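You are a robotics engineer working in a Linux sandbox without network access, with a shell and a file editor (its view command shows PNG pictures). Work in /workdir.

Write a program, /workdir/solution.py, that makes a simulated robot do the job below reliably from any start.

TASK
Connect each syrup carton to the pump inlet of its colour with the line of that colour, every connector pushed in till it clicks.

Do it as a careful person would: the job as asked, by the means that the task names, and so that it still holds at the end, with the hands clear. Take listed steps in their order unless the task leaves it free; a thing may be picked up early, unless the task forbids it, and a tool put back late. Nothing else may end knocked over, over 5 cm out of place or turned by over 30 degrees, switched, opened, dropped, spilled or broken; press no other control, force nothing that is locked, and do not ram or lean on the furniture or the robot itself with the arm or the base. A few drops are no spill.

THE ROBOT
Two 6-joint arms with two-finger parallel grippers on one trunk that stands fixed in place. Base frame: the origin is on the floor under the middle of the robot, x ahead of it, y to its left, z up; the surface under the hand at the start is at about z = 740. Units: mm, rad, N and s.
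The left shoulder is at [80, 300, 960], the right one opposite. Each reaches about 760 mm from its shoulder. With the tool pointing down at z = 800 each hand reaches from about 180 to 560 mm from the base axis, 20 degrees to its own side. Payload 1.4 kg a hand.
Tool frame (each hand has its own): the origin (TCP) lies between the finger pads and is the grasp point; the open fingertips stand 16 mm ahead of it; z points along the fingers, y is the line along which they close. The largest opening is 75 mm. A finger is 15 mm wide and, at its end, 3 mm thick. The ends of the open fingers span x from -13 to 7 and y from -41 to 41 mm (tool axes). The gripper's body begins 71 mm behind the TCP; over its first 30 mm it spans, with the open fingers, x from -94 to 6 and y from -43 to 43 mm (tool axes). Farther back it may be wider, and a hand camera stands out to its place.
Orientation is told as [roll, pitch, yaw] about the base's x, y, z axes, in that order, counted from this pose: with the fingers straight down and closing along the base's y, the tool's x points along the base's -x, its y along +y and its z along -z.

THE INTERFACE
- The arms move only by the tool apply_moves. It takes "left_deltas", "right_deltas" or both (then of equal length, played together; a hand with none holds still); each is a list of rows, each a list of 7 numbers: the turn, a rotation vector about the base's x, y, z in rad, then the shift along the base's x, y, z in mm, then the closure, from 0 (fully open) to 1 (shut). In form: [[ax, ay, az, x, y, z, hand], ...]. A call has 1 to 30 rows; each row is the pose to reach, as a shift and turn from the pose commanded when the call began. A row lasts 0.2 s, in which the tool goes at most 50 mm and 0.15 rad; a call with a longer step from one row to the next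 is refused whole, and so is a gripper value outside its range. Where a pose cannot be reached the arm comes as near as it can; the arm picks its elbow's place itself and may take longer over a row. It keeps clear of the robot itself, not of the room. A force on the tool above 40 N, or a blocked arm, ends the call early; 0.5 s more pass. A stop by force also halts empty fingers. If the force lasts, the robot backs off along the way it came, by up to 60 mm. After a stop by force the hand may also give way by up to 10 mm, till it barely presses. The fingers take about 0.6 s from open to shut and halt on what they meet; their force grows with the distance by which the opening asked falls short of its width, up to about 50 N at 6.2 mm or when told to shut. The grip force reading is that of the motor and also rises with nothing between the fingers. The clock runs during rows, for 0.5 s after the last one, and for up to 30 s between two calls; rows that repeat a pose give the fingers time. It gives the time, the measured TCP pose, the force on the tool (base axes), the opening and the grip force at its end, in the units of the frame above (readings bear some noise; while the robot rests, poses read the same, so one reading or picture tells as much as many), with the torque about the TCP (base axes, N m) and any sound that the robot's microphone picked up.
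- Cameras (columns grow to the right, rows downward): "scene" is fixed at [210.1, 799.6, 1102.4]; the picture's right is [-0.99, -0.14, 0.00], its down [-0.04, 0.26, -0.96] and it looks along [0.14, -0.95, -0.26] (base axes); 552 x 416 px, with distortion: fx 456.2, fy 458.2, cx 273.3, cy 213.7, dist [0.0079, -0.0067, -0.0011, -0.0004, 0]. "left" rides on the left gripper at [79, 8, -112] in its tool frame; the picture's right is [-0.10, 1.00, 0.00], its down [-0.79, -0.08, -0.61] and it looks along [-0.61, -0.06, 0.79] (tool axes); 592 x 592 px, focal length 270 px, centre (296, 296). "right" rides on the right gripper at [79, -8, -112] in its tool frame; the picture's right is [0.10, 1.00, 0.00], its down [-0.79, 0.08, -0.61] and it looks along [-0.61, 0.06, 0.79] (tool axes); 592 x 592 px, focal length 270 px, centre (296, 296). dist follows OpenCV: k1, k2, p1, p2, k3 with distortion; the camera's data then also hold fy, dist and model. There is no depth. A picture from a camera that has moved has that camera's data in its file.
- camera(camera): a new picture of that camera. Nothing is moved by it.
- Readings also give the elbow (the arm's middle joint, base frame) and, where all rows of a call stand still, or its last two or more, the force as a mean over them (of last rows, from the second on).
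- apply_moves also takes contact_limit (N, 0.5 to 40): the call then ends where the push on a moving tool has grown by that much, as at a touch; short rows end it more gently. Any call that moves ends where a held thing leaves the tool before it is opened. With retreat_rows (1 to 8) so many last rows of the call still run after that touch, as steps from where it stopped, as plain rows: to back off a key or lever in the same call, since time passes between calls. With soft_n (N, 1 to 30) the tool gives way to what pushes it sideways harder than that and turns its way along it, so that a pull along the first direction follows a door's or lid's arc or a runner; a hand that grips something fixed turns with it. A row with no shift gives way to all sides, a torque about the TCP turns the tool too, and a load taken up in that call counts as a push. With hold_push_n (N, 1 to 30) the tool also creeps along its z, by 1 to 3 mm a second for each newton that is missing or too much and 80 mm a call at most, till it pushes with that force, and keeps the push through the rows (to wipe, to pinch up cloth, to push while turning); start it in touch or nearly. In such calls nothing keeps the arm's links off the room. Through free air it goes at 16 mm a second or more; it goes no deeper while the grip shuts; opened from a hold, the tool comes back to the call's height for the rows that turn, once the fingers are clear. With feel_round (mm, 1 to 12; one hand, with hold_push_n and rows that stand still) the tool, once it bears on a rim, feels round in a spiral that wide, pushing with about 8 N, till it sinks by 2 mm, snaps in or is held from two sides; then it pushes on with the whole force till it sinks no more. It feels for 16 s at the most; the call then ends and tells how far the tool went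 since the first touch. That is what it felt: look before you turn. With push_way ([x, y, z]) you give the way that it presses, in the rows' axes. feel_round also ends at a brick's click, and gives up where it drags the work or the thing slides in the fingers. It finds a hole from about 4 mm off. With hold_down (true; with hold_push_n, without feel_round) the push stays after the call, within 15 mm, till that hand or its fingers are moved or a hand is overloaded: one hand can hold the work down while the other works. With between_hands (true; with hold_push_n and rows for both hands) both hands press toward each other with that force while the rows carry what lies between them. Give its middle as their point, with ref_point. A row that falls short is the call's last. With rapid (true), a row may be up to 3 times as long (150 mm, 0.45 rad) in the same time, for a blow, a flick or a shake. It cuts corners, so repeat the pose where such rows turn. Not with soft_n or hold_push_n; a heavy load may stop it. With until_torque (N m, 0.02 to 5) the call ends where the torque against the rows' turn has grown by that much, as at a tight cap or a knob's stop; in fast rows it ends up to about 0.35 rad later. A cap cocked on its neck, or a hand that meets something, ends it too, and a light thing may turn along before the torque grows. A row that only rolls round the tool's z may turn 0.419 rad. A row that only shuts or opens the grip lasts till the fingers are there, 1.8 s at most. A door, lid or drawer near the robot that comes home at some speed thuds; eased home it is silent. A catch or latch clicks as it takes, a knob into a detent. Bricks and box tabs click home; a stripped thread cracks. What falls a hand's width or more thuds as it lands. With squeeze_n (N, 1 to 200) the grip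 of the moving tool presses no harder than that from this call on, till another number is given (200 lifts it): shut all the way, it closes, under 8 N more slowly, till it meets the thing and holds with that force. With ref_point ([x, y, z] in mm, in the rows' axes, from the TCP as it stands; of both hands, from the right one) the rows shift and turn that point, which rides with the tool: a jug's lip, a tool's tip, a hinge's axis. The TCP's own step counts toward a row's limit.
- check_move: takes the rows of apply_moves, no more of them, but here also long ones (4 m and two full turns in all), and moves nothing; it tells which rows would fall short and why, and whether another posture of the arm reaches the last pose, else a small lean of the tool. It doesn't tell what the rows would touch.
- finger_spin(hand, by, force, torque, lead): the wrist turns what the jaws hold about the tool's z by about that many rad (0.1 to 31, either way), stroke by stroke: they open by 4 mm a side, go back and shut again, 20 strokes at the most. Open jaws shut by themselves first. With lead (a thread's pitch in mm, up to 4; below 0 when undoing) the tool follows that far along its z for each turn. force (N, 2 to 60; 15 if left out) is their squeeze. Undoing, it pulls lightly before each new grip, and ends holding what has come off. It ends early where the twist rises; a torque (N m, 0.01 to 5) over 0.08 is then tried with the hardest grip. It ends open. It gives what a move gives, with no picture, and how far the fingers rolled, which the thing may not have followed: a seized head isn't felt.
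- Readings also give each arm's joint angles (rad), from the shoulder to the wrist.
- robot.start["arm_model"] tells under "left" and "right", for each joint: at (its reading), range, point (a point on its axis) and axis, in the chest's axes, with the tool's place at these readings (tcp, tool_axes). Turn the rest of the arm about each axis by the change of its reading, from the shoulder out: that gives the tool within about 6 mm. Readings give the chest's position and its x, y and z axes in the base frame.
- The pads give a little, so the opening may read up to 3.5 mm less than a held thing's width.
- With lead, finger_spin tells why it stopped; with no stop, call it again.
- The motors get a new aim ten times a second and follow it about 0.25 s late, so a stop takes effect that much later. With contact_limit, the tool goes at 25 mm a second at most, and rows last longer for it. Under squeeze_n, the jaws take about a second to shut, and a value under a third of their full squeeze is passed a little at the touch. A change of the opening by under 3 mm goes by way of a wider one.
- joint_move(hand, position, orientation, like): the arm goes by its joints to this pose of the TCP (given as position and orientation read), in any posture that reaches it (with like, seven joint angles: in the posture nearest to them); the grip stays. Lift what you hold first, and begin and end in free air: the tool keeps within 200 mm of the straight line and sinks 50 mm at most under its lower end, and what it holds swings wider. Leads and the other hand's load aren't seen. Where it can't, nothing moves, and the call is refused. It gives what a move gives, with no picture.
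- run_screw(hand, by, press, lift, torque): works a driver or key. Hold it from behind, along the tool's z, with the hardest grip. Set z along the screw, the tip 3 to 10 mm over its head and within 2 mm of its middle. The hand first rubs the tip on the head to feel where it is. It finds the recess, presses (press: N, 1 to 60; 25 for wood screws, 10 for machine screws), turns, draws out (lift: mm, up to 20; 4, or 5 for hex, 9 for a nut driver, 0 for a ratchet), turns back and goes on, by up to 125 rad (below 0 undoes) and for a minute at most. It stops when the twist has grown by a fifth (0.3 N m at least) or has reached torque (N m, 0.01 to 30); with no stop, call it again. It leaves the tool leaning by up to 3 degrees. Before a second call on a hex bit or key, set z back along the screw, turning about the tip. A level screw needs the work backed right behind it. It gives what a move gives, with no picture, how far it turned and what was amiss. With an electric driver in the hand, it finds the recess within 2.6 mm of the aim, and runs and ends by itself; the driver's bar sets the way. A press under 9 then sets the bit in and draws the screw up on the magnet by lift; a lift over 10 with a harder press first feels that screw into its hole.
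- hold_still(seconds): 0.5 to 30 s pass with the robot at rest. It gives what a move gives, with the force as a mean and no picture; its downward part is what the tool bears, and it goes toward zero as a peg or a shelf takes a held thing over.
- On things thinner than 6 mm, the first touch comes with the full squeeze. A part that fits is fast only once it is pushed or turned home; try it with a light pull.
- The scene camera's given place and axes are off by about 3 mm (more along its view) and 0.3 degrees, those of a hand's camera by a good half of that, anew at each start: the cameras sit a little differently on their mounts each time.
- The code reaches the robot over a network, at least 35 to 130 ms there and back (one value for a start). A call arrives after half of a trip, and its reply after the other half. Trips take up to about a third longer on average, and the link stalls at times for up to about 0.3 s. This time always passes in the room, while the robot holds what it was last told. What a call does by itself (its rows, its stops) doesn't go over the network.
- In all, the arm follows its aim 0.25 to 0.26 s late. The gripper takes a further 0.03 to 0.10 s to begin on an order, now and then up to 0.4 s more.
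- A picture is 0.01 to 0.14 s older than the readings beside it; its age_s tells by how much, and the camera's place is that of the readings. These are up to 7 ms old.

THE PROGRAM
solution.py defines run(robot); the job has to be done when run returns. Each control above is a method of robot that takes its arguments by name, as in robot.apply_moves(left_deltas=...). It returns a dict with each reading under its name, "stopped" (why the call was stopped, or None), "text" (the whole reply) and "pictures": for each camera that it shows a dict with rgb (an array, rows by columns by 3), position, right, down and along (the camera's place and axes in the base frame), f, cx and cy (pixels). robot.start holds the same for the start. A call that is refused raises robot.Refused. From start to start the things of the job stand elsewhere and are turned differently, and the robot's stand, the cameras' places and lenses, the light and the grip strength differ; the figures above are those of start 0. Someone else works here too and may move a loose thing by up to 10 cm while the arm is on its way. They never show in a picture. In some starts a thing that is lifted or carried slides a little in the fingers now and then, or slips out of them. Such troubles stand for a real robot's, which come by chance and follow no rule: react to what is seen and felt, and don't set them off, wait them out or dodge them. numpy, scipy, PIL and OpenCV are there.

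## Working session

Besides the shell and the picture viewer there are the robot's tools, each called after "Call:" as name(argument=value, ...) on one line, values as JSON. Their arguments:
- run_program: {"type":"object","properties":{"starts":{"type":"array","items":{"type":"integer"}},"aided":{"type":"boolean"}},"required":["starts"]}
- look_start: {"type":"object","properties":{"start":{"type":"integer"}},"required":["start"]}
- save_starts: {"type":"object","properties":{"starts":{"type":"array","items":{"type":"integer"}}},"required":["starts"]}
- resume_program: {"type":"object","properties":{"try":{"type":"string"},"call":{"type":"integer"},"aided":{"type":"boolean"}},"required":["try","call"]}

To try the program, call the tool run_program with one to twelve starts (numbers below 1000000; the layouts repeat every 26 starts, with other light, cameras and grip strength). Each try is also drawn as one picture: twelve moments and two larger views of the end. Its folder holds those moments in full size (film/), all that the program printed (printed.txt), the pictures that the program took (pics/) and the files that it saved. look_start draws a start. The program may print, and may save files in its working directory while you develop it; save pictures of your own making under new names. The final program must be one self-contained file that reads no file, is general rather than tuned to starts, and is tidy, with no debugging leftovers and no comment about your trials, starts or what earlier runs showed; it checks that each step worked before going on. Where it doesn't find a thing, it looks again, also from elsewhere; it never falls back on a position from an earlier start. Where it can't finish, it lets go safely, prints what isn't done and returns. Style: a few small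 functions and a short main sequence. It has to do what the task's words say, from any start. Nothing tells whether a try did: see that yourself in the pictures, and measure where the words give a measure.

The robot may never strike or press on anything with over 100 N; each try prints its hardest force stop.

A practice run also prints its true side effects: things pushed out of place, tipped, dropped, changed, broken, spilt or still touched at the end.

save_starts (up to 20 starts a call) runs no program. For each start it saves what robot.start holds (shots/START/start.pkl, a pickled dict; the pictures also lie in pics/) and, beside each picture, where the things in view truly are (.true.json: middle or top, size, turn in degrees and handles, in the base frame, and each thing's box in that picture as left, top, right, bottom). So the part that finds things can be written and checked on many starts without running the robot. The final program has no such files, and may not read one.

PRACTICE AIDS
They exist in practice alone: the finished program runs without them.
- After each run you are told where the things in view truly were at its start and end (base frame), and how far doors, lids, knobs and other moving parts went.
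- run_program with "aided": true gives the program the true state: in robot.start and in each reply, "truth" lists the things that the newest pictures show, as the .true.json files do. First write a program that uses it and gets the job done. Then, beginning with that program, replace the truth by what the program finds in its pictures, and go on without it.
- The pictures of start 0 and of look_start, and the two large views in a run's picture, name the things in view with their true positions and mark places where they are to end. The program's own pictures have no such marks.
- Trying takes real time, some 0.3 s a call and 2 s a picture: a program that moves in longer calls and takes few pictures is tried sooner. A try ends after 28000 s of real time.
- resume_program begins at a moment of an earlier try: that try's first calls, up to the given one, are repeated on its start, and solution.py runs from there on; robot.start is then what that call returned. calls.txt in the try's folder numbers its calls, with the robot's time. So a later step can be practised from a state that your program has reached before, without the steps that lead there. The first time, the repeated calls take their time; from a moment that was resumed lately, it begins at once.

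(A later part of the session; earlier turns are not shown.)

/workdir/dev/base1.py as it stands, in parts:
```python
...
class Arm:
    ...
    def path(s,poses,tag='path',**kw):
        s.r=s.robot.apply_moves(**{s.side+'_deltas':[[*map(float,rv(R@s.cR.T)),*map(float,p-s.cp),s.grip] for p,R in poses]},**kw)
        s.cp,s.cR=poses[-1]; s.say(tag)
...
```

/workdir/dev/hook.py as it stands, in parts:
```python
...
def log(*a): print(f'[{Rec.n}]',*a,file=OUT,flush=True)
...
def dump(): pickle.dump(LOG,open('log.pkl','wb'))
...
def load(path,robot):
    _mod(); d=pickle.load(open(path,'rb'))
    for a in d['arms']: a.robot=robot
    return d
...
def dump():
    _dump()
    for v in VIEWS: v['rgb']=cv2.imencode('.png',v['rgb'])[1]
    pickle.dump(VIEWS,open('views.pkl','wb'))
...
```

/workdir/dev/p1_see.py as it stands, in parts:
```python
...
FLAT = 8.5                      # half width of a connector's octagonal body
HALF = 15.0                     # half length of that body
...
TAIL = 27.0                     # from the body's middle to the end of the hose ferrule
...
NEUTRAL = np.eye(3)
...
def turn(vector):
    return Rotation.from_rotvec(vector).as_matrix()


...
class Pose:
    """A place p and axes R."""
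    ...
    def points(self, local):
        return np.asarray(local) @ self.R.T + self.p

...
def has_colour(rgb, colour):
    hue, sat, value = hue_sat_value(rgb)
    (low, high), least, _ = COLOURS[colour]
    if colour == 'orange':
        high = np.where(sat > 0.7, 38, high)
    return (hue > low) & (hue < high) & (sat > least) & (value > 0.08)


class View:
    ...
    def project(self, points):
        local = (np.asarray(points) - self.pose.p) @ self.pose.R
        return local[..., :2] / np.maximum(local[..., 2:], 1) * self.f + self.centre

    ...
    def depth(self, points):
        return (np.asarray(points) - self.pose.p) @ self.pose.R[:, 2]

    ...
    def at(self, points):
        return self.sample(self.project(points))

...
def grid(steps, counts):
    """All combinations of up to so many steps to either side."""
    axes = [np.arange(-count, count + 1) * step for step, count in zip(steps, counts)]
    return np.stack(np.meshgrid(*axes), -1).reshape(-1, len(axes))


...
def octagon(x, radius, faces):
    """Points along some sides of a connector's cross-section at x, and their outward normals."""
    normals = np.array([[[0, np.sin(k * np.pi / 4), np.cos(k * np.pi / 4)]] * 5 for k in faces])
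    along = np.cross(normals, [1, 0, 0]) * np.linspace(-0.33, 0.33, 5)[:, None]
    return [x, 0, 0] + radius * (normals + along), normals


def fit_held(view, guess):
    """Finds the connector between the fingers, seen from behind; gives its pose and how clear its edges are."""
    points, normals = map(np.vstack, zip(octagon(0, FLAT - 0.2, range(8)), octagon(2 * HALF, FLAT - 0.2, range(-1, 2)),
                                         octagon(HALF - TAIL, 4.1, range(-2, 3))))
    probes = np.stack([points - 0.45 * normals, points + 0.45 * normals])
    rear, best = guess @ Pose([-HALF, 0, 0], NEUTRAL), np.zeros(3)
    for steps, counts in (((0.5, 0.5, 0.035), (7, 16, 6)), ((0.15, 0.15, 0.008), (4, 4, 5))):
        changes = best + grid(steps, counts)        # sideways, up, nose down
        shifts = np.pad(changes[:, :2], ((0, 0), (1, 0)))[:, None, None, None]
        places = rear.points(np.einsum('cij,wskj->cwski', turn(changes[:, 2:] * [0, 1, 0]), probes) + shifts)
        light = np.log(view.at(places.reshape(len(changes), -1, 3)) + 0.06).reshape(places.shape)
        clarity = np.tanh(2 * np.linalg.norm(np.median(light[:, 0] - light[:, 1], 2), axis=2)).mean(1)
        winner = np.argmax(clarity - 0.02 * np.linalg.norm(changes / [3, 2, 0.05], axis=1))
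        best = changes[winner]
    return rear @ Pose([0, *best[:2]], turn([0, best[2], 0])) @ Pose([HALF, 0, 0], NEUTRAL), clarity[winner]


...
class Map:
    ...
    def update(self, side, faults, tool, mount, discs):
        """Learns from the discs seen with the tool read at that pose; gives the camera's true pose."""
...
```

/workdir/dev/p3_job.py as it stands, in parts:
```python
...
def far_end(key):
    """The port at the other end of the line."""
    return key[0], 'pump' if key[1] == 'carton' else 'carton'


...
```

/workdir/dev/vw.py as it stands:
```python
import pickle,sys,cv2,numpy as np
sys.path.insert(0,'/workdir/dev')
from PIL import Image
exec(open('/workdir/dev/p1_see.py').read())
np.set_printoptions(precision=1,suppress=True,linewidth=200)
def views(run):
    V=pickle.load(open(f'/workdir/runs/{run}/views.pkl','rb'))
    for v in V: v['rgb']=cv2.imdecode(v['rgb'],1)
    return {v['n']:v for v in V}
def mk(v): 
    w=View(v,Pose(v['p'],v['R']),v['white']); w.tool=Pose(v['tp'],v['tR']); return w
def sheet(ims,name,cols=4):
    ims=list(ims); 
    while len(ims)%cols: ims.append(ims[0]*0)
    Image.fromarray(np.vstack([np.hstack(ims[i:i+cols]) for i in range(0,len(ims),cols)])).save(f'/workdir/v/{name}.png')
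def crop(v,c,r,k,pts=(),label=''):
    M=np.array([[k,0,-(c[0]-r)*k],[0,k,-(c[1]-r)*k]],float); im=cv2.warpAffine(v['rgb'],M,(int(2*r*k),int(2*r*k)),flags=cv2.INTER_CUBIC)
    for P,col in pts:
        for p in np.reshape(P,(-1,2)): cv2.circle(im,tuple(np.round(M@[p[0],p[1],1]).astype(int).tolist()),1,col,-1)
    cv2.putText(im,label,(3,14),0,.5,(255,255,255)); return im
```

View /workdir/runs/021_start19/film.png

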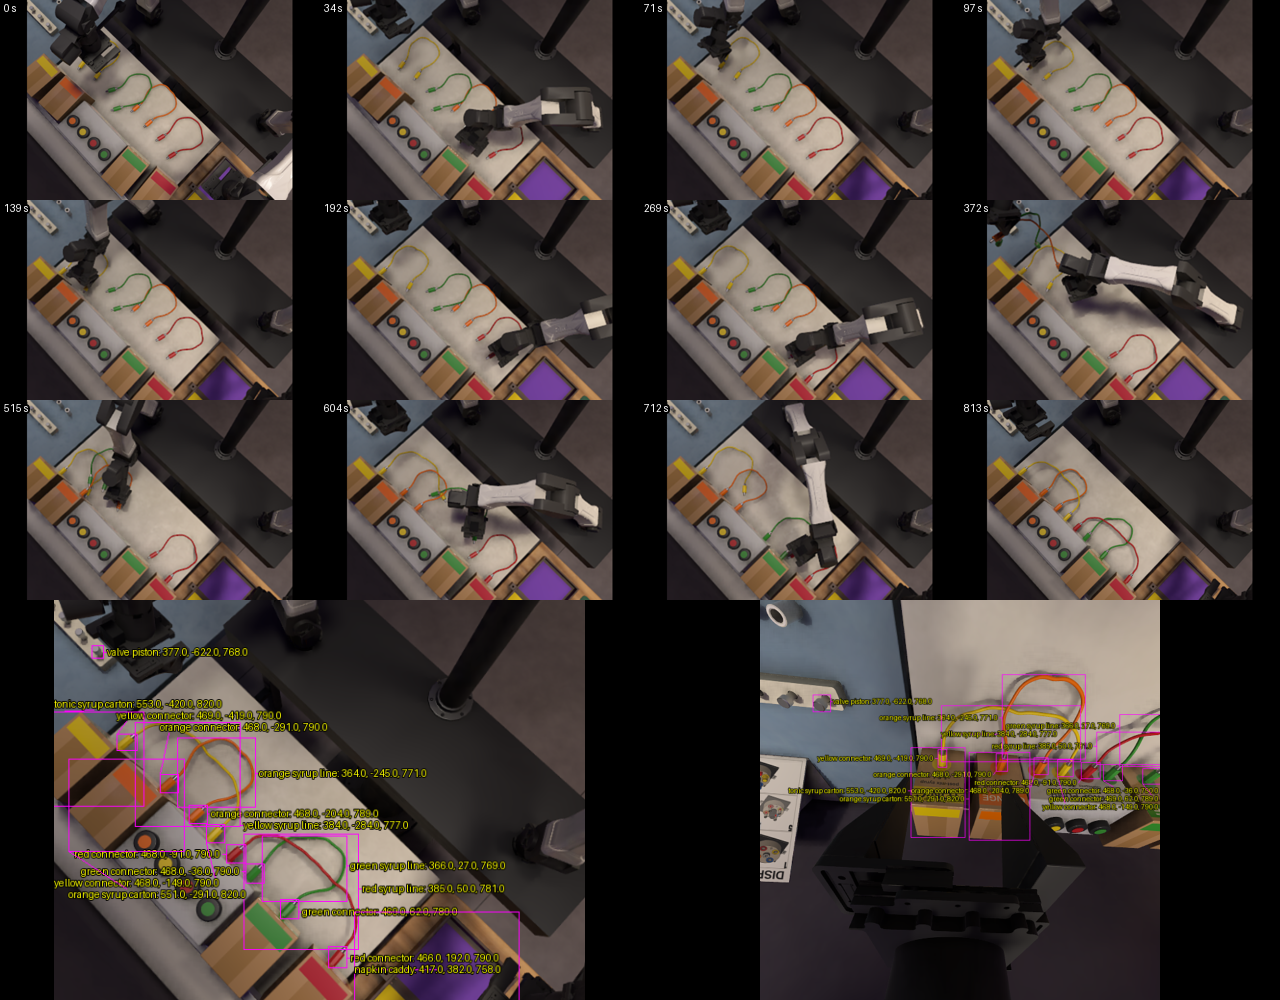

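```bash
cd /workdir; for d in runs/021_*; do echo "== $d"; grep -E "\] (outer|aside) " $d/dev.txt | sed 's/array//g; s/[()]//g' | awk '{$1="";print}' | cut -c1-90 | head -8 | tr '\n' ';' | sed "s/'carton'//g; s/  */ /g"; echo; awk '/saved s2/{f=1} f&&/\] fetch/{print; n++; if(n>0) exit}' $d/dev.txt; done
cat > dev/t23.py <<'E'
import sys; sys.path.insert(0,'dev')
from vw import *
ims=[]
for a in sys.argv[2:]:
    r,ns=a.split(':'); V=views(r)
    for n in ns.split(','):
        im=np.ascontiguousarray(V[int(n)]['rgb'][::-1,::-1]); cv2.putText(im,r[4:]+' '+n,(5,20),0,.7,(255,255,255),2); ims.append(cv2.resize(im,(440,440),interpolation=cv2.INTER_AREA))
sheet(ims,'a',int(sys.argv[1]))
E
python3 dev/t23.py 4 021_start7:290,294,309,311,363,365,381,387
```

```text
== runs/021_start1
 outer 'yellow', [[-148.7, -290.6], -28, [-109. , -216.1], -28]; aside 'yellow', [ -56.3 -203.3] 11; aside 'yellow', [ -48.1 -183. ] 20; aside 'yellow', [ -43.3 -183.2] 20; outer 'red', [[-147.7, 197.4], 39, [-200.1, 263.8], 38]; aside 'red', [-51.6 223.1] -6; aside 'red', [-54.1 181. ] -28; aside 'red', [-41.2 207.6] -15;
[284] fetch ('red', 'pump') left 0.84 True [-43.  204.  748.2] -17
== runs/021_start10
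 outer 'yellow', [[-104.6, -281.5], 37, [-154.5, -213.2], 36]; aside 'yellow', [ -52.3 -195.3] 12; aside 'yellow', [ -45.2 -186.9] 18; aside 'yellow', [ -45.8 -184.5] 19; outer 'red', [[-92.7, 241.3], -29, [-49.7, 314.8], -30]; aside 'red', [-64. 201.] -17; aside 'red', [-47. 195.] -18; aside 'red', [-53.8 187. ] -23;
[324] fetch ('red', 'pump') left 0.84 True [-55.3 175.9 747.8] -26
== runs/021_start12
 outer 'yellow', [[-101.6, -257. ], -6, [ -93.7, -173.4], -5]; outer 'red', [[-85.7, 194.3], 41, [-134. , 250.2], 32]; aside 'red', [-54.3 190.8] -14; aside 'red', [-50.9 191.1] -20; aside 'red', [-54.8 189.8] -21;
[358] fetch ('red', 'pump') left 0.84 True [-28.7 191.8 748.1] -10
== runs/021_start15
 outer 'yellow', [[-155.7, -275.8], 17, [-181.5, -195.1], -162]; aside 'yellow', [ -61. -204.2] 10; aside 'yellow', [ -50. -182.5] 21; aside 'yellow', [ -49.8 -182.6] 22; outer 'red', [[-174.7, 105.8], -7, [-171.4, 195. ], -4]; aside 'red', [-54.2 244.9] 5;
[527] fetch ('red', 'pump') left 0.84 True [-39.3 193.6 748.4] -13
== runs/021_start19
 outer 'yellow', [[ -88. , -284.2], 10, [-104.3, -201.8], 11]; aside 'yellow', [ -56. -208.] 11; aside 'yellow', [ -36.5 -193.3] 16; aside 'yellow', [ -42.2 -191.8] 18; outer 'red', [[-112.4, 180.8], -14, [-93.2, 263.1], -12]; aside 'red', [-43.9 216.2] -7; aside 'red', [-42.1 210.1] -15; aside 'red', [-40.8 206.9] -15;
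[473] fetch ('red', 'pump') right 0.84 True [-40.8 208.1 748.1] -15
== runs/021_start2
 outer 'yellow', [[-126.5, -295.4], 34, [-173., -225.], 33]; aside 'yellow', [ -53.3 -207. ] 9; aside 'yellow', [ -44.1 -182.2] 20; aside 'yellow', [ -41.4 -182.7] 20; outer 'red', [[-57.5, 176.4], 7, [-69.8, 260.8], 8]; aside 'red', [-55.4 210.2] -6; aside 'red', [-28.8 188.3] -14; aside 'red', [-30. 187.4] -15;
[358] fetch ('red', 'pump') left 0.84 True [-83.8 102.3 748.3] -50
== runs/021_start20
 outer 'yellow', [[-152.7, -274. ], 19, [-190.7, -181.4], 30]; outer 'yellow', [[-100. , -297.2], 12, [-113.6, -259. ], -3]; aside 'yellow', [ -94.6 -213.4] 25; aside 'yellow', [ -71.5 -211.9] 24; aside 'yellow', [ -66.1 -211.5] 23; outer 'red', [[-78.7, 217.4], 1, [-80.4, 302.8], 2]; aside 'red', [-53.9 207.5] -8; aside 'red', [-57.9 175.8] -25;
[418] fetch ('red', 'pump') left 0.84 True [-51.  175.6 747.7] -23
== runs/021_start7
 outer 'yellow', [[-179.7, -265.7], -25, [-137.7, -195.9], -30]; aside 'yellow', [ -99.4 -240.8] 15; outer 'red', [[-188.6, 185.5], -24, [-155.1, 265.2], 157]; aside 'red', [-55.3 194.3] -15; aside 'red', [-58.1 161.6] -31; aside 'red', [-49.7 171.8] -24;
[292] fetch ('red', 'pump') left 0.84 True [-48.9 174.5 748.2] -22
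```

View /workdir/v/a.png

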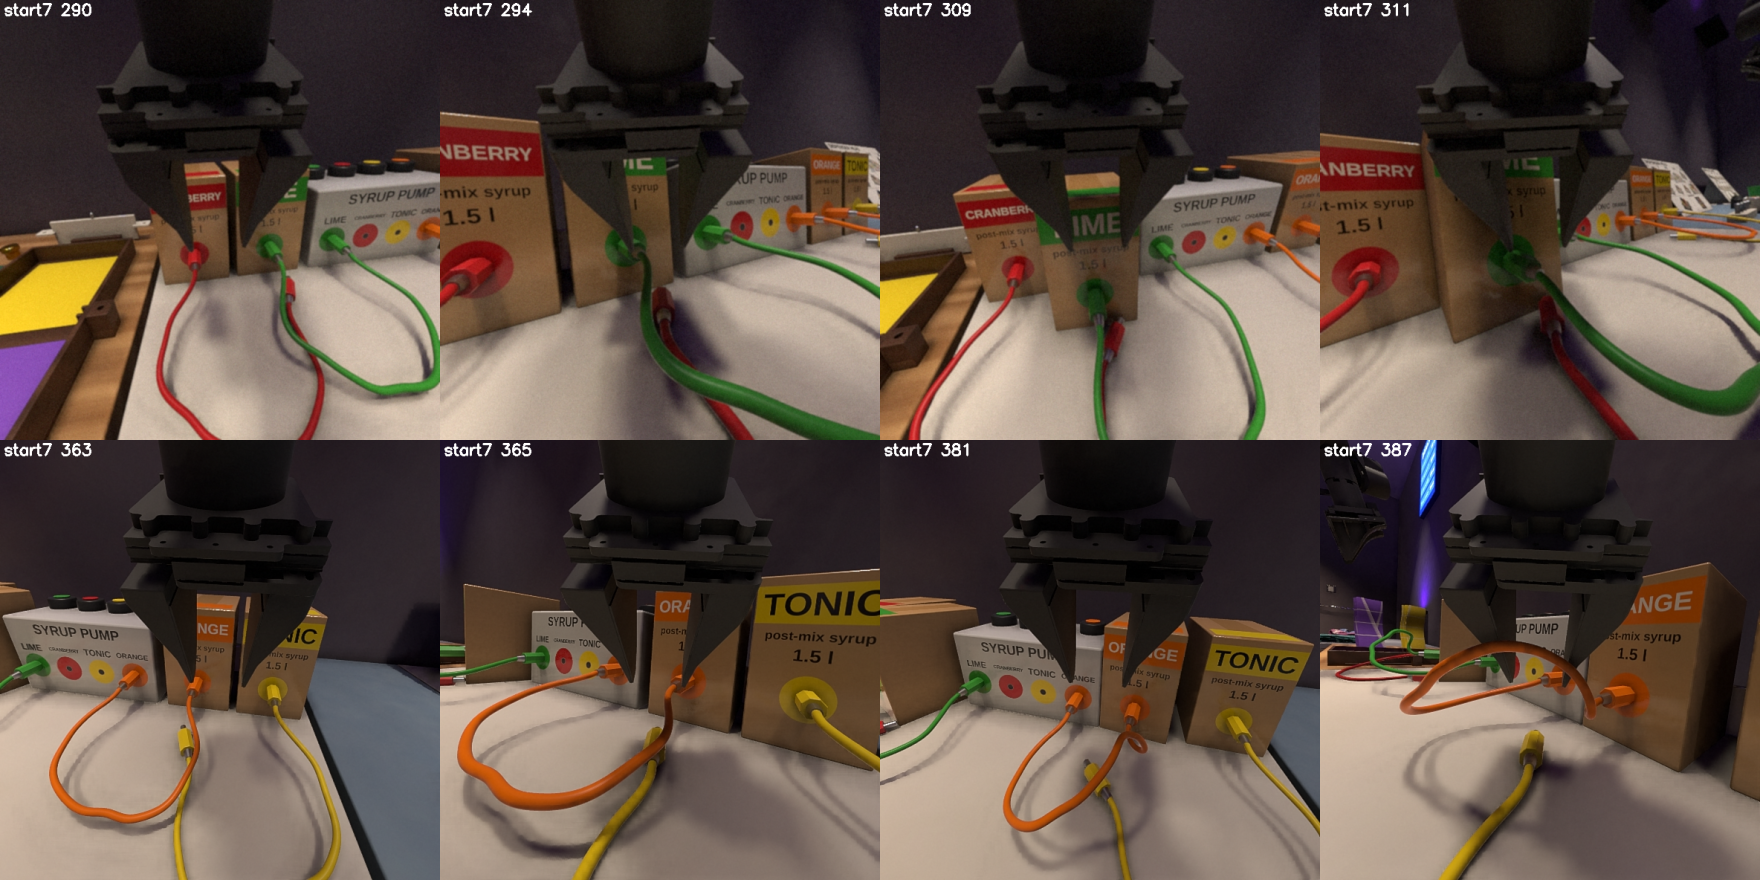

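```bash
cd /workdir; cat dev/t11.py | head -24; awk -F'[][]' '$2>=250 && $2<=344' runs/021_start20/dev.txt | grep -E "held|hole|MISS|PLUG|at face|SETB|landed" | cut -c1-150; python3 dev/t13.py 021_start20 | tail -20
```

```text
import pickle,re,sys,glob,numpy as np
np.set_printoptions(precision=1,suppress=True,linewidth=200)
CART={'red':'cranb','green':'lime','orange':'orange s','yellow':'tonic'}
INL={'orange':-84,'yellow':-28,'red':28,'green':84}
def truth_at(L,n,pred):
    for k in list(range(n,-1,-1))+list(range(n,len(L))):
        T=[t for t in (L[k][3].get('truth') or []) if pred(t['name'])]
        if T: return T
def true_port(L,n,key):
    if key[1]=='carton':
        t=truth_at(L,n,lambda s:s.startswith(CART[key[0]]) and 'carton' in s)[0]; a=np.radians(t['yaw']+90)
        return np.array(t['centre'])-[70*np.cos(a),70*np.sin(a),30],a
    C=[truth_at(L,0,lambda s:s.startswith(c) and 'carton' in s)[0]['centre'] for c in CART.values()]
    P=[t['centre'] for l in L[-150:] for t in l[3].get('truth') or [] if t['name']==key[0]+' connector' and abs(t['centre'][2]-790)<1.5 and t['centre'][0] in (468,518) and abs(t['centre'][1]-np.mean(C,0)[1]-INL[key[0]])<12]
    if P: return np.array([P[-1][0]+14,P[-1][1],790]),0.
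    return np.array([482 if np.mean(C,0)[0]<565 else 532,np.mean(C,0)[1]+INL[key[0]],790]),0.
def true_tip(L,n,key):
    p,a=true_port(L,n,key)
    T=truth_at(L,n,lambda s:s==key[0]+' connector'); t=min(T,key=lambda t:np.linalg.norm(t['centre']-p))
    h=np.radians(t['yaw']-90); e=np.radians(t['tilt']-90)
    d=np.array(t['centre'])+26*np.array([np.cos(h)*np.cos(e),np.sin(h)*np.cos(e),np.sin(e)])-p
    return np.array([d[0]*np.cos(a)+d[1]*np.sin(a),-d[0]*np.sin(a)+d[1]*np.cos(a),d[2]]),round(np.degrees(h-a)),round(np.degrees(e)),p,round(np.degrees(a))
if __name__=='__main__':
  for d in sorted(glob.glob(f'runs/{sys.argv[1]}_*')):
[252] landed [([437.0, -248.0, 847.0], 0.0, 90), ([414.0, -88.0, 750.0], 38.0, 84)]
[254]   held [-0.1 -1.3 -1.5  0.1  6.6  0. ] 0.59 ['orap', 'yelp', 'redp', 'grep']
[257]   hole [0.  0.7 0.8] [ 532.9 -251.3  790. ] -1.2
[259]   at face [ 0.1 -0.6 -1.3]
[262] MISS ('orange', 'carton') [([506.0, -251.0, 796.0], -2.0, 92), ([422.0, -96.0, 749.0], 42.0, 90)]
[268]   held [-0.  -0.3  0.1  0.   0.9 -0. ] 0.62 ['orap', 'yelp', 'redp']
[272]   hole None [ 532.9 -251.3  790. ] -1.2
[274]   held [0.  0.3 0.1 0.  0.  0. ] 0.62 ['orap', 'yelp', 'redp', 'grep']
[277]   hole None [ 532.8 -251.3  790. ] -1.2
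[279]   held [0. 0. 0. 0. 0. 0.] 0.65 ['orap', 'yelp', 'redp']
[282]   hole [-0.  -1.7  0. ] [ 532.8 -251.3  790. ] -1.2
[285]   at face [ 1.9 -2.3  1. ]
[286]   at face [ 2.  -1.9 -3.2]
[289] MISS ('orange', 'carton') [([507.0, -252.0, 792.0], -2.0, 92), ([442.0, -102.0, 749.0], 35.0, 90)]
[295]   held [-0.  -0.1 -0.4 -0.  -0.2 -0. ] 0.6 ['orap', 'yelp', 'redp', 'grep']
[298]   hole [-0. -2.  0.] [ 532.8 -251.3  790. ] -1.2
[303]   at face [1.4 0.8 0. ]
[304]   at face [ 2.3  1.4 -1.9]
[307] MISS ('orange', 'carton') [([506.0, -250.0, 793.0], -2.0, 92), ([451.0, -115.0, 749.0], 27.0, 90)]
[313]   held [ 0.  -0.2  0.2  0.   0.5 -0. ] 0.61 ['yelp', 'redp', 'grep', 'orap']
[316]   hole [-0.1 -2.5  1. ] [ 532.8 -251.3  790. ] -1.2
[320]   at face [1.1 0.6 2.5]
[321]   at face [ 1.5  0.3 -1.9]
[324] MISS ('orange', 'carton') [([507.0, -250.0, 795.0], -2.0, 92), ([461.0, -122.0, 749.0], 23.0, 90)]
[330]   held [ 0.  -0.2  0.1  0.   0.   0. ] 0.62 ['orap', 'yelp', 'redp', 'grep']
[333]   hole [-0.  -1.7  0. ] [ 532.8 -251.3  790. ] -1.2
[337]   at face [ 1.6 -1.6 -0.7]
[338]   at face [ 1.9 -2.5 -3.8]
[344] PLUGGED ('orange', 'carton') True 516.6 [([519.0, -251.0, 789.0], -2.0, 92), ([468.0, -127.0, 748.0], 23.0, 90)]
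runs/021_start20
[78]  yel c s(-9,-0.5,3.9|-0,-0.5,0.4) a(-0,-0.5,2.5|2,0.6,0.2) a(2,-0.5,0.5|5,0.,-0.2) 19(6|9) 27(8|13) 30B(12|17)  P
[152] red c s(-9,0.5,2.0|-1,-0.1,0.1) a(-0,1.5,2.0|1,1.5,1.4) 19(1|5) 27(7|11) 30B(12|15)  P
[238] gre c s(-11,1.0,3.0|-0,0.1,1.7) a(0,-1.0,0.0|3,-0.5,-0.3) a(1,0.0,0.0|5,0.5,-1.) 19(7|12) 27(12|17)  P
[257] ora c s(-9,-1.3,8.4|-1,-0.2,0.7) a(-1,-0.1,5.9|0,-0.6,-1.3) 19(-0|4) 27B(-1|3)  M
[282] ora c s(-10,-1.9,8.4|-1,0.2,-0.4) a(-1,-1.9,6.9|2,-2.3,1.) a(-0,-1.9,2.5|2,-1.9,-3.2) 19(-0|4) 27B(-0|3)  M
[298] ora c s(-10,2.1,8.4|-1,1.4,0.4) a(-0,1.1,6.9|1,0.8,0.) a(-0,1.1,3.9|2,1.4,-1.9) 19(-0|4) 27B(-0|4)  M
[316] ora c s(-10,-0.9,12.4|-1,-0.4,0.2) a(-1,0.1,10.4|1,0.6,2.5) a(-0,0.1,5.5|2,0.3,-1.9) 19(-0|4) 27B(-1|3)  M
[333] ora c s(-9,-1.9,7.4|0,0.6,0.1) a(-0,-1.9,5.4|2,-1.6,-0.7) a(-0,-1.9,2.9|2,-2.5,-3.8) 19(-0|4) 27B(7|10) 30B(12|16)  P
[358] ora p s(-6,1.0,3.9|-1,0.6,0.5) a(2,0.0,-0.5|0,-1.2,-1.8) 19(7|6) 27(12|12)  P
[382] gre p s(-4,0.0,1.0|-0,0.5,-0.6) a(-1,-1.5,3.5|-3,0.,3.6) 19(-0|-1) 27(-0|-1)  M
[400] gre p s(-4,3.0,2.0|1,0.8,0.2) a(1,0.5,-0.5|-2,1.3,-0.4) 19(7|6) 27(12|11)  P
[533] yel p s(-2,-2.5,8.9|2,-0.2,0.6) a(-0,-1.5,3.5|-3,-1.6,-3.5) 19(-0|-1) 27(-0|-1)  M
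[548] yel p s(-4,0.5,7.9|0,2.2,-0.2) a(-0,-1.0,3.5|-3,-1.8,-0.8) 19(-0|-1) 27B(-0|-1)  M
[566] yel p s(-2,0.5,6.9|1,0.3,0.2) a(-0,1.0,4.5|-4,0.8,-1.2) 19(-0|-2) 27(-0|-1)  M
[581] yel p s(-3,0.0,9.9|0,0.4,-0.5) a(-0,1.0,6.5|-3,0.3,-0.) 19(-0|-1) 27(-0|-2)  M
[598] yel p s(-4,-3.0,6.9|-0,0.6,-0.4) a(-0,-2.0,3.5|-3,-2.5,-1.7) 19(-0|-2) 27(-0|-2)  M
[683] yel p s(-1,0.0,1.5|1,0.5,-0.6) a(2,0.0,0.0|-3,-0.5,-0.8) 19(7|2) 27(12|8)  P
[713] red p s(-4,1.5,1.0|-0,0.6,0.2) a(1,1.0,0.5|-2,1.8,1.2) 19(8|6) 27(13|11)  P
```

```bash
cd /workdir; cat dev/t16.py; cat dev/t15.py | head -30; for d in runs/021_*; do grep -E "  held" $d/dev.txt | sed -E 's/\[([0-9]+)\] +held \[(.*)\] ([0-9.]+) .*/\1 \2 \3/' | awk -v d=${d#runs/021_} '{ if ($8<0.68 || $6>3 || $6<-3) printf "%s:%s(%s,%s,p%s,c%s) ", d,$1,$3,$4,$6,$8 }'; echo; done | cut -c1-700
```

```text
exec(open('/workdir/dev/vw.py').read())
rows=[];prof=[]
for run in ('018_start0','018_start3'):
    V=views(run); D=[]
    for v in V.values():
        w=mk(v)
        for d in find_discs(w,v['face']):
            D.append((d['key'],len(d['rim']),d['place'],np.linalg.norm(d['place']-w.pose.p),v['n']))
            if len(d['rim'])==48 and D[-1][3]<230:
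                P=Pose(d['place'],np.eye(3)); c=np.array([np.median(np.ptp(w.at(ring(P,r)),axis=1)) for r in np.arange(2,8.1,.5)]); prof.append(c/c[-1])
    for key in PORTS:
        X=[d for d in D if d[0]==key and d[4]>12]
        if key[1]=='carton' and run[-1]=='3': continue
        m=np.median([d[2] for d in X if d[1]>44],0)
        rows+=[(d[1],d[3],*(d[2]-m),d[4],PORTS.index(key)) for d in X]
R=np.array(rows)
for a,b in ((26,32),(32,38),(38,42),(42,45),(45,48),(48,49)):
    X=R[(R[:,0]>=a)&(R[:,0]<b)]; print(a,b,len(X),'rms',np.sqrt((X[:,2:]**2).mean(0)),'max',abs(X[:,2]).max().round(1))
np.set_printoptions(precision=2); print(np.arange(2,8.1,.5)); print(np.median(prof,0),len(prof))
print(R[(R[:,0]>44)&(np.abs(R[:,2:4]).max(1)>4.5)].round(1))
for a,b in ((0,230),(230,300),(300,400),(400,900)):
    X=R[(R[:,0]>44)&(R[:,1]>=a)&(R[:,1]<b)]; print(a,b,len(X),np.median(abs(X[:,2:]),0),np.median(X[:,2]))
exec(open('/workdir/dev/vw.py').read()); exec(open('/workdir/dev/held.py').read())
import time
D=[]
for run in ('018_start0','018_start1','018_start3'):
    for v in views(run).values():
        if v['held'] is None: continue
        w=mk(v); g=w.tool@Pose(*v['held'])
        T=min([t for t in v['truth'] if t['name']==v['colour']+' connector'],key=lambda t:np.linalg.norm(t['centre']-g.p))
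        if np.linalg.norm(T['centre']-g.p)<25 and not (run[-1]=='0' and 385<v['n']<412 or run[-1]=='1' and 435<v['n']<485): D.append((int(run[-1]),v,w,g,T))
def ev(show=False):
    rows=[];ims=[]
    for r,v,w,g,T in D:
        c,s,b=fit_held(w,g); pit=lambda c:np.degrees(np.arcsin(c.R[2,0])); e=T['tilt']-90; tz=T['centre'][2]+26*np.sin(np.radians(e))
        rows.append((r,v['n'],v['side']=='left',s,b[0],g.points([26,0,0])[2]-tz,c.points([26,0,0])[2]-tz,pit(g)-e,pit(c)-e,e))
        if show and abs(rows[-1][6])>2:
            v=dict(v); v['rgb']=(255*(v['rgb']/255.)**.6).astype(np.uint8)
            P=np.vstack([octagon(-HALF)[0],octagon(HALF,faces=(-1,0,1))[0],octagon(-TAIL,4.1)[0]])
            ims.append(crop(v,w.project(g.p),30,4.5,[(w.project(c.points(P)),(0,255,255))],f"{r} {v['n']} {s:.2f} {rows[-1][6]:.1f}"))
    R=np.array(rows,float); np.set_printoptions(precision=2)
    lat=np.concatenate([(lambda X:X-np.median(X))(R[(R[:,0]==s)&(R[:,2]==side),4]) for s in (0,1,3) for side in (0,1)])
    print(PAR,len(R),'s %.2f lat %.2f tipz guess %.2f fit %.2f (mean %.2f, >2: %d) pitch guess %.2f fit %.2f mean %.2f'%(R[:,3].mean(),lat.std(),R[:,5].std(),R[:,6].std(),R[:,6].mean(),(abs(R[:,6])>2).sum(),R[:,7].std(),R[:,8].std(),R[:,8].mean()))
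    if show and ims: sheet(ims[:20],'a',5)
ev(True)
for k,vals in dict(ch=(0,3),sc=(.25,1.),ring=(0,1.3),w=(.7,),front=(1.6,),flat=(8.0,8.6),pen=(.005,.025)).items():
    o=PAR[k]
    for x in vals: PAR[k]=x; print(k,x,end=' '); ev()
    PAR[k]=o
start1:43(-0.5,-0.8,p0.5,c0.63) 
start10:236(-0.6,1.3,p-2.5,c0.64) start10:496(0.,0.1,p0.9,c0.44) start10:533(1.2,-0.5,p-0.5,c0.59) start10:550(-1.1,-0.5,p3.4,c0.69) 
start12:40(1.3,-0.4,p0.9,c0.65) start12:294(1.6,0.4,p0.,c0.6) start12:320(1.5,0.8,p-1.1,c0.62) start12:544(2.5,-1.6,p6.9,c0.73) 
start15:194(-1.5,-1.2,p4.5,c0.77) start15:286(-2.5,-2.1,p0.,c0.58) start15:315(-2.,5.7,p10.5,c0.79) start15:443(-1.7,-0.8,p7.6,c0.73) start15:459(-0.5,0.8,p-5.6,c0.75) 
start19:282(-1.,3.3,p-0.9,c0.55) start19:287(2.,-1.8,p2.5,c0.57) start19:292(0.,0.,p0.,c0.54) start19:383(-0.6,1.5,p-2.,c0.65) start19:414(-0.5,-0.1,p1.5,c0.62) start19:449(0.2,7.7,p2.9,c0.57) 
start2:187(0.2,1.,p2.5,c0.61) start2:434(-1.5,-0.6,p0.9,c0.63) start2:452(1.,-0.1,p0.5,c0.67) start2:505(1.,-0.6,p0.9,c0.6) start2:521(-0.,-0.1,p0.,c0.65) start2:540(0.,0.1,p-0.9,c0.58) start2:558(-0.,-0.3,p0.5,c0.65) start2:606(1.8,2.8,p4.5,c0.41) start2:625(0.7,0.5,p-6.5,c0.49) start2:645(0.3,0.9,p-6.6,c0.5) start2:663(-0.,0.8,p-6.5,c0.51) start2:679(0.2,-0.2,p-4.6,c0.46) start2:709(-2.2,-7.6,p0.5,c0.48) start2:728(0.9,-4.4,p6.9,c0.42) start2:744(0.4,4.4,p-10.5,c0.44) start2:765(1.,7.7,p2.9,c0.5) start2:770(1.1,7.7,p3.4,c0.5) start2:790(1.1,7.7,p3.4,c0.54) start2:829(-0.7,4.5,p-11.6,c0.5) start2:835(-0.5,4.5,p-11.6,c0.52) start2:852(0.1,5.1,p-8.,c0.47) start2:857(0.2,4.5,p-11.1,c0.5) start
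start20:49(-1.5,-1.1,p1.1,c0.58) start20:75(-1.5,-0.2,p0.9,c0.58) start20:254(-1.3,-1.5,p6.6,c0.59) start20:268(-0.3,0.1,p0.9,c0.62) start20:274(0.3,0.1,p0.,c0.62) start20:279(0.,0.,p0.,c0.65) start20:295(-0.1,-0.4,p-0.2,c0.6) start20:313(-0.2,0.2,p0.5,c0.61) start20:330(-0.2,0.1,p0.,c0.62) start20:355(-1.8,0.1,p2.,c0.64) start20:529(-1.5,-1.7,p7.6,c0.61) start20:545(0.,-0.,p-0.5,c0.65) start20:578(0.,0.,p0.,c0.65) start20:594(-0.,0.1,p0.,c0.67) start20:678(-1.8,0.8,p0.9,c0.58) 
start7:32(1.6,-2.3,p1.1,c0.67) 
```

```bash
cd /workdir; cat > dev/t24.py <<'E'
exec(open('/workdir/dev/vw.py').read())
import glob,re
D=[]
for d in sorted(glob.glob('runs/021_*')+glob.glob('runs/019_*')):
    run=d[5:]; V=views(run); txt=open(d+'/dev.txt').read()
    hn=[int(x) for x in re.findall(r'\[(\d+)\]\s+held',txt)]; sh=[int(x) for x in re.findall(r'\[(\d+)\]\s+shut',txt)]
    first={}
    for n in hn:
        v=V[n]; k=max(s for s in sh if s<n); first.setdefault(k,v['held'])
        tool=Pose(v['tp'],v['tR']); g=tool@Pose(*first[k])
        T=[t for t in v['truth'] if t['name']==v['colour']+' connector']
        if not T: continue
        T=min(T,key=lambda t:np.linalg.norm(t['centre']-g.p))
        D.append(dict(run=run,n=n,pick=k,v={a:b for a,b in v.items() if a!='truth'},first=first[k],T=T))
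pickle.dump(D,open('dev/heldset.pkl','wb')); print(len(D))
E
python3 dev/t24.py; cat > dev/t25.py <<'E'
exec(open('/workdir/dev/vw.py').read())
D=pickle.load(open('dev/heldset.pkl','rb'))
pit=lambda c:np.degrees(np.arcsin(c.R[2,0]))
rows=[];ims=[];last=None
for d in D:
    v=d['v'];T=d['T']; w=mk(v); g=w.tool@Pose(*d['first']); e=T['tilt']-90; tz=T['centre'][2]+26*np.sin(np.radians(e))
    if (d['run'],d['pick'])==last or np.linalg.norm(T['centre']-g.p)>20: continue
    last=(d['run'],d['pick'])
    c,s=fit_held(w,g)
    r=(s,g.points([26,0,0])[2]-tz,c.points([26,0,0])[2]-tz,pit(g)-e,pit(c)-e,(T['centre']-g.p)@g.R[:,0],(T['centre']-g.p)@g.R[:,1],(T['centre']-c.p)@g.R[:,1]); rows.append(r)
    if abs(r[2])>2.5 or abs(r[1])>3:
        v=dict(v); v['rgb']=(255*(v['rgb']/255.)**.6).astype(np.uint8)
        P=np.vstack([octagon(0,8.3,range(8))[0].reshape(-1,3),octagon(30,8.3,(-1,0,1))[0].reshape(-1,3),octagon(-12,4.1,range(-2,3))[0].reshape(-1,3)])-[15,0,0]
        im=crop(v,w.project(g.p),32,4.5,[(w.project(c.points(P)),(0,255,255))])[::-1,::-1].copy()
        cv2.putText(im,f"{d['run'][1:3]}_{d['run'][9:]} {d['n']} c{s:.2f} g{r[1]:.1f} f{r[2]:.1f} p{r[3]:.0f}/{r[4]:.0f}",(3,14),0,.45,(255,255,255)); ims.append(im)
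R=np.array(rows); np.set_printoptions(precision=2); print(len(R)); print('clar tipg tipf pitg pitf along latg latf'); print(np.median(R,0)); print(R.std(0)); print(np.percentile(abs(R-np.median(R,0)),[50,90,97],axis=0))
sheet(ims[:24],'a',6)
E
python3 dev/t25.py
```

```text
202
94
clar tipg tipf pitg pitf along latg latf
[ 0.73  0.57 -0.21 -0.07 -0.37  1.98 -0.06  0.15]
[0.1  3.22 2.78 3.76 3.3  7.56 3.14 3.51]
[[ 0.05  0.85  0.6   0.43  0.64  4.99  2.55  2.75]
 [ 0.15  2.75  1.84  2.47  3.06 12.91  5.21  5.34]
 [ 0.25 10.66  7.   14.17  9.5  14.85  5.88  8.09]]
```

View /workdir/v/a.png

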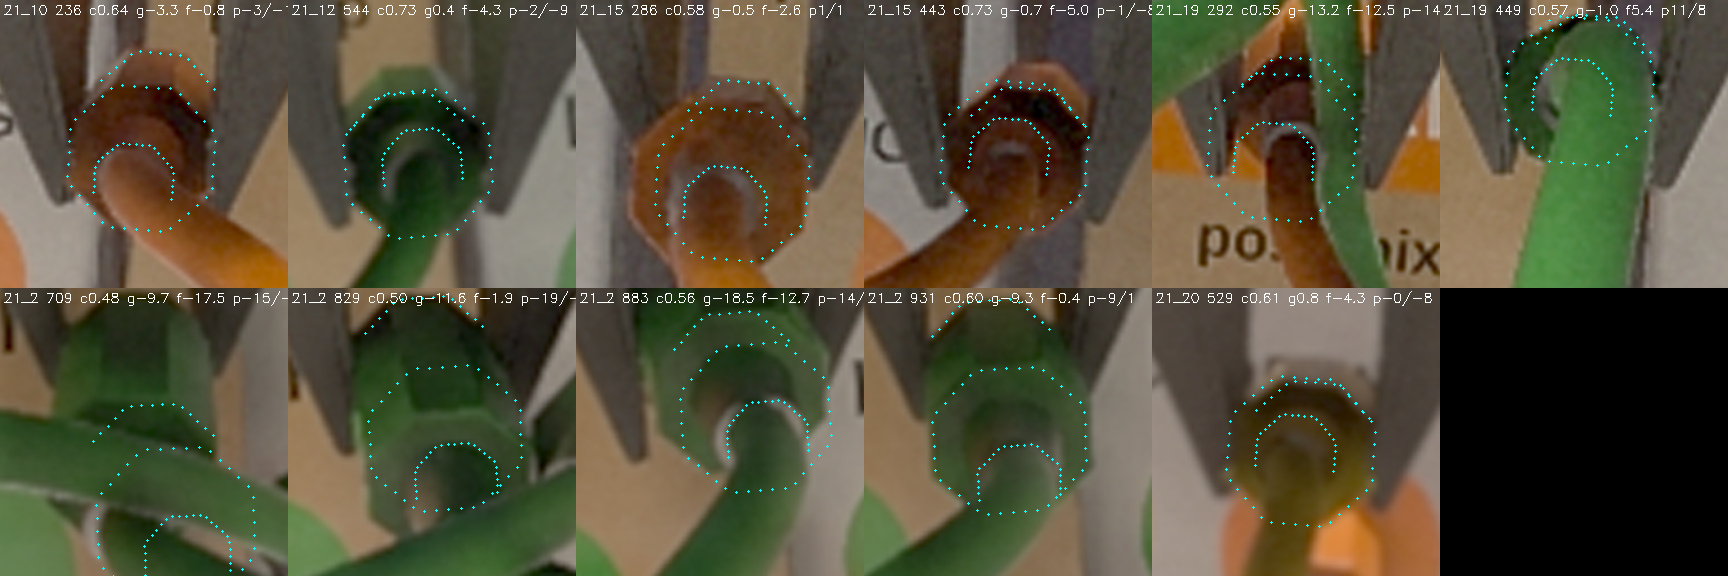

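```bash
cd /workdir; cat > dev/t26.py <<'E'
exec(open('/workdir/dev/vw.py').read())
D=pickle.load(open('dev/heldset.pkl','rb'))
pit=lambda c:np.degrees(np.arcsin(c.R[2,0]))
PAR=dict(gap=1.5,pen=.02,pp=.05,wf=1.,gain=2.,col=0.,blank=.3,pz=2)
def fit_held2(view, guess, colour):
    points, normals = map(np.vstack, zip(octagon(0, FLAT - 0.2, range(8)), octagon(2 * HALF, FLAT - 0.2, range(-1, 2)),
                                         octagon(HALF - TAIL, 4.1, range(-2, 3))))
    probes = np.stack([points - 0.45 * normals, points + 0.45 * normals])
    rear, best = guess @ Pose([-HALF, 0, 0], NEUTRAL), np.zeros(3)
    W=np.r_[np.ones(8),np.full(3,PAR['wf']),np.ones(5)]; W/=W.sum()
    for steps, counts in (((0.5, 0.5, 0.035), (7, 16, 6)), ((0.15, 0.15, 0.008), (4, 4, 5))):
        changes = best + grid(steps, counts)        # sideways, up, nose down
        shifts = np.pad(changes[:, :2], ((0, 0), (1, 0)))[:, None, None, None]
        places = rear.points(np.einsum('cij,wskj->cwski', turn(changes[:, 2:] * [0, 1, 0]), probes) + shifts)
        rgb=view.at(places.reshape(len(changes), -1, 3)).reshape(places.shape)
        light = np.log(rgb + 0.06)
        edges = np.tanh(PAR['gain'] * np.linalg.norm(np.median(light[:, 0] - light[:, 1], 2), axis=2))
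        px=view.project(places[:,0,[0,9],2]); gap=(px[:,1,1]-px[:,0,1])*view.depth(rear.p)/view.f
        edges[gap<PAR['gap'],8:11]=PAR['blank']
        if PAR['col']:
            hc=has_colour(rgb[:,:,8:11],colour).mean(3); edges[:,8:11]+=PAR['col']*(hc[:,0]-hc[:,1])
        clarity=edges@W
        winner = np.argmax(clarity - PAR['pen'] * np.linalg.norm(changes / [3, PAR['pz'], PAR['pp']], axis=1))
        best = changes[winner]
    return rear @ Pose([0, *best[:2]], turn([0, best[2], 0])) @ Pose([HALF, 0, 0], NEUTRAL), clarity[winner]
S=[]
for d in D:
    v=d['v'];T=d['T']; w=mk(v); g=w.tool@Pose(*d['first']); e=T['tilt']-90; tz=T['centre'][2]+26*np.sin(np.radians(e))
    if np.linalg.norm(T['centre']-g.p)>20 or (d['run']=='021_start2' and d['n']>590): continue
    S.append((d,w,g,e,tz))
def ev(show=False):
    rows=[];ims=[]
    for d,w,g,e,tz in S:
        v=d['v']; c,s=fit_held2(w,g,v['colour'])
        if s<.55: c=g
        r=(s,g.points([26,0,0])[2]-tz,c.points([26,0,0])[2]-tz,pit(g)-e,pit(c)-e); rows.append(r)
        if show and abs(r[2])>2.2:
            v=dict(v); v['rgb']=(255*(v['rgb']/255.)**.6).astype(np.uint8)
            P=np.vstack([octagon(0,8.3,range(8))[0].reshape(-1,3),octagon(30,8.3,(-1,0,1))[0].reshape(-1,3),octagon(-12,4.1,range(-2,3))[0].reshape(-1,3)])-[15,0,0]
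            im=crop(v,w.project(g.p),32,4.5,[(w.project(c.points(P)),(0,255,255))])[::-1,::-1].copy()
            cv2.putText(im,f"{d['run'][1:3]}_{d['run'][9:]} {d['n']} c{s:.2f} g{r[1]:.1f} f{r[2]:.1f} p{r[3]:.0f}/{r[4]:.0f}",(3,14),0,.42,(255,255,255)); ims.append(im)
    R=np.array(rows); a=abs(R[:,2]+.2)
    print(len(R),'guess>2: %d  fit med %.2f  >1.5: %d >2.5: %d >4: %d pitch med %.2f >3: %d low %d'%((abs(R[:,1]-.5)>2.5).sum(),np.median(a),(a>1.5).sum(),(a>2.5).sum(),(a>4).sum(),np.median(abs(R[:,4])),(abs(R[:,4])>3).sum(),(R[:,0]<.55).sum()),flush=True)
    if show and ims: sheet(ims[:24],'a',6)
if __name__=='__main__':
  ev(True)
  for k,vals in dict(gap=(-9,2.5),pp=(.025,),wf=(2.,),col=(.5,),blank=(0,)).items():
    o=PAR[k]
    for x in vals: PAR[k]=x; print(k,x,end=' '); ev()
    PAR[k]=o
E
time python3 dev/t26.py
```

```text
174 guess>2: 24  fit med 0.62  >1.5: 17 >2.5: 2 >4: 2 pitch med 0.74 >3: 5 low 6
gap -9 174 guess>2: 24  fit med 0.62  >1.5: 24 >2.5: 14 >4: 9 pitch med 0.77 >3: 15 low 3
gap 2.5 174 guess>2: 24  fit med 0.60  >1.5: 13 >2.5: 3 >4: 2 pitch med 0.51 >3: 2 low 7
pp 0.025 174 guess>2: 24  fit med 0.61  >1.5: 12 >2.5: 3 >4: 3 pitch med 0.52 >3: 5 low 6
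wf 2.0 174 guess>2: 24  fit med 0.64  >1.5: 29 >2.5: 12 >4: 10 pitch med 0.86 >3: 14 low 4
col 0.5 174 guess>2: 24  fit med 0.65  >1.5: 19 >2.5: 4 >4: 1 pitch med 0.77 >3: 7 low 3
blank 0 174 guess>2: 24  fit med 0.62  >1.5: 17 >2.5: 2 >4: 2 pitch med 0.74 >3: 5 low 6
real	3m35.892s
user	3m27.277s
sys	0m8.574s
```

View /workdir/v/a.png

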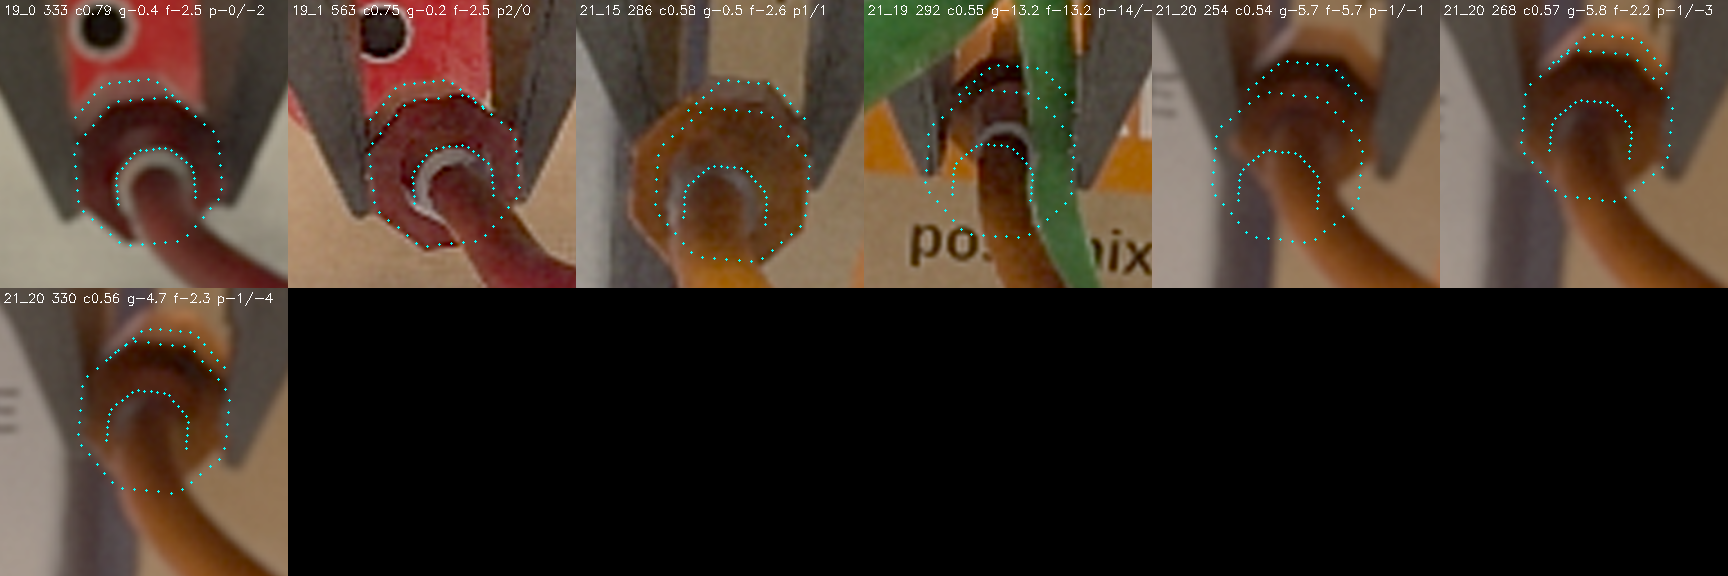

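```bash
cd /workdir; sed -i "s/probes = np.stack(\[points - 0.45 \* normals, points + 0.45 \* normals\])/probes = np.stack([points - PAR['d'] * normals, points + PAR['d'] * normals])/; s/PAR=dict(gap=1.5,pen=.02,pp=.05,/PAR=dict(d=.45,th=.5,gap=2.2,pen=.02,pp=.035,/; s/if s<.55: c=g/if s<PAR['th']: c=g/" dev/t26.py; cat > dev/t27.py <<'E'
exec(open('/workdir/dev/t26.py').read().split("if __name__")[0])
for ch in eval(sys.argv[1]):
    o=dict(PAR); PAR.update(ch); print(ch,end=' '); ev(); PAR.update(o)
E
(python3 dev/t27.py "[{},dict(d=.7),dict(d=.7,col=.25),dict(d=.7,pz=4)]" > /tmp/a.txt &  python3 dev/t27.py "[dict(pz=4),dict(d=.7,gain=1.3),dict(d=.9,gain=1.3),dict(pz=4,col=.25,gain=3)]" > /tmp/b.txt; wait); cat /tmp/a.txt /tmp/b.txt
```

```text
{} 174 guess>2: 24  fit med 0.63  >1.5: 14 >2.5: 2 >4: 1 pitch med 0.55 >3: 2 low 5
{'d': 0.7} 174 guess>2: 24  fit med 0.56  >1.5: 16 >2.5: 3 >4: 2 pitch med 0.62 >3: 2 low 0
{'d': 0.7, 'col': 0.25} 174 guess>2: 24  fit med 0.56  >1.5: 15 >2.5: 3 >4: 1 pitch med 0.76 >3: 2 low 0
{'d': 0.7, 'pz': 4} 174 guess>2: 24  fit med 0.58  >1.5: 22 >2.5: 4 >4: 3 pitch med 0.56 >3: 3 low 0
{'pz': 4} 174 guess>2: 24  fit med 0.61  >1.5: 16 >2.5: 3 >4: 2 pitch med 0.54 >3: 3 low 5
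{'d': 0.7, 'gain': 1.3} 174 guess>2: 24  fit med 0.55  >1.5: 14 >2.5: 1 >4: 1 pitch med 0.69 >3: 3 low 13
{'d': 0.9, 'gain': 1.3} 174 guess>2: 24  fit med 0.56  >1.5: 19 >2.5: 3 >4: 2 pitch med 0.78 >3: 4 low 3
{'pz': 4, 'col': 0.25, 'gain': 3} 174 guess>2: 24  fit med 0.66  >1.5: 18 >2.5: 4 >4: 3 pitch med 0.55 >3: 4 low 1
```

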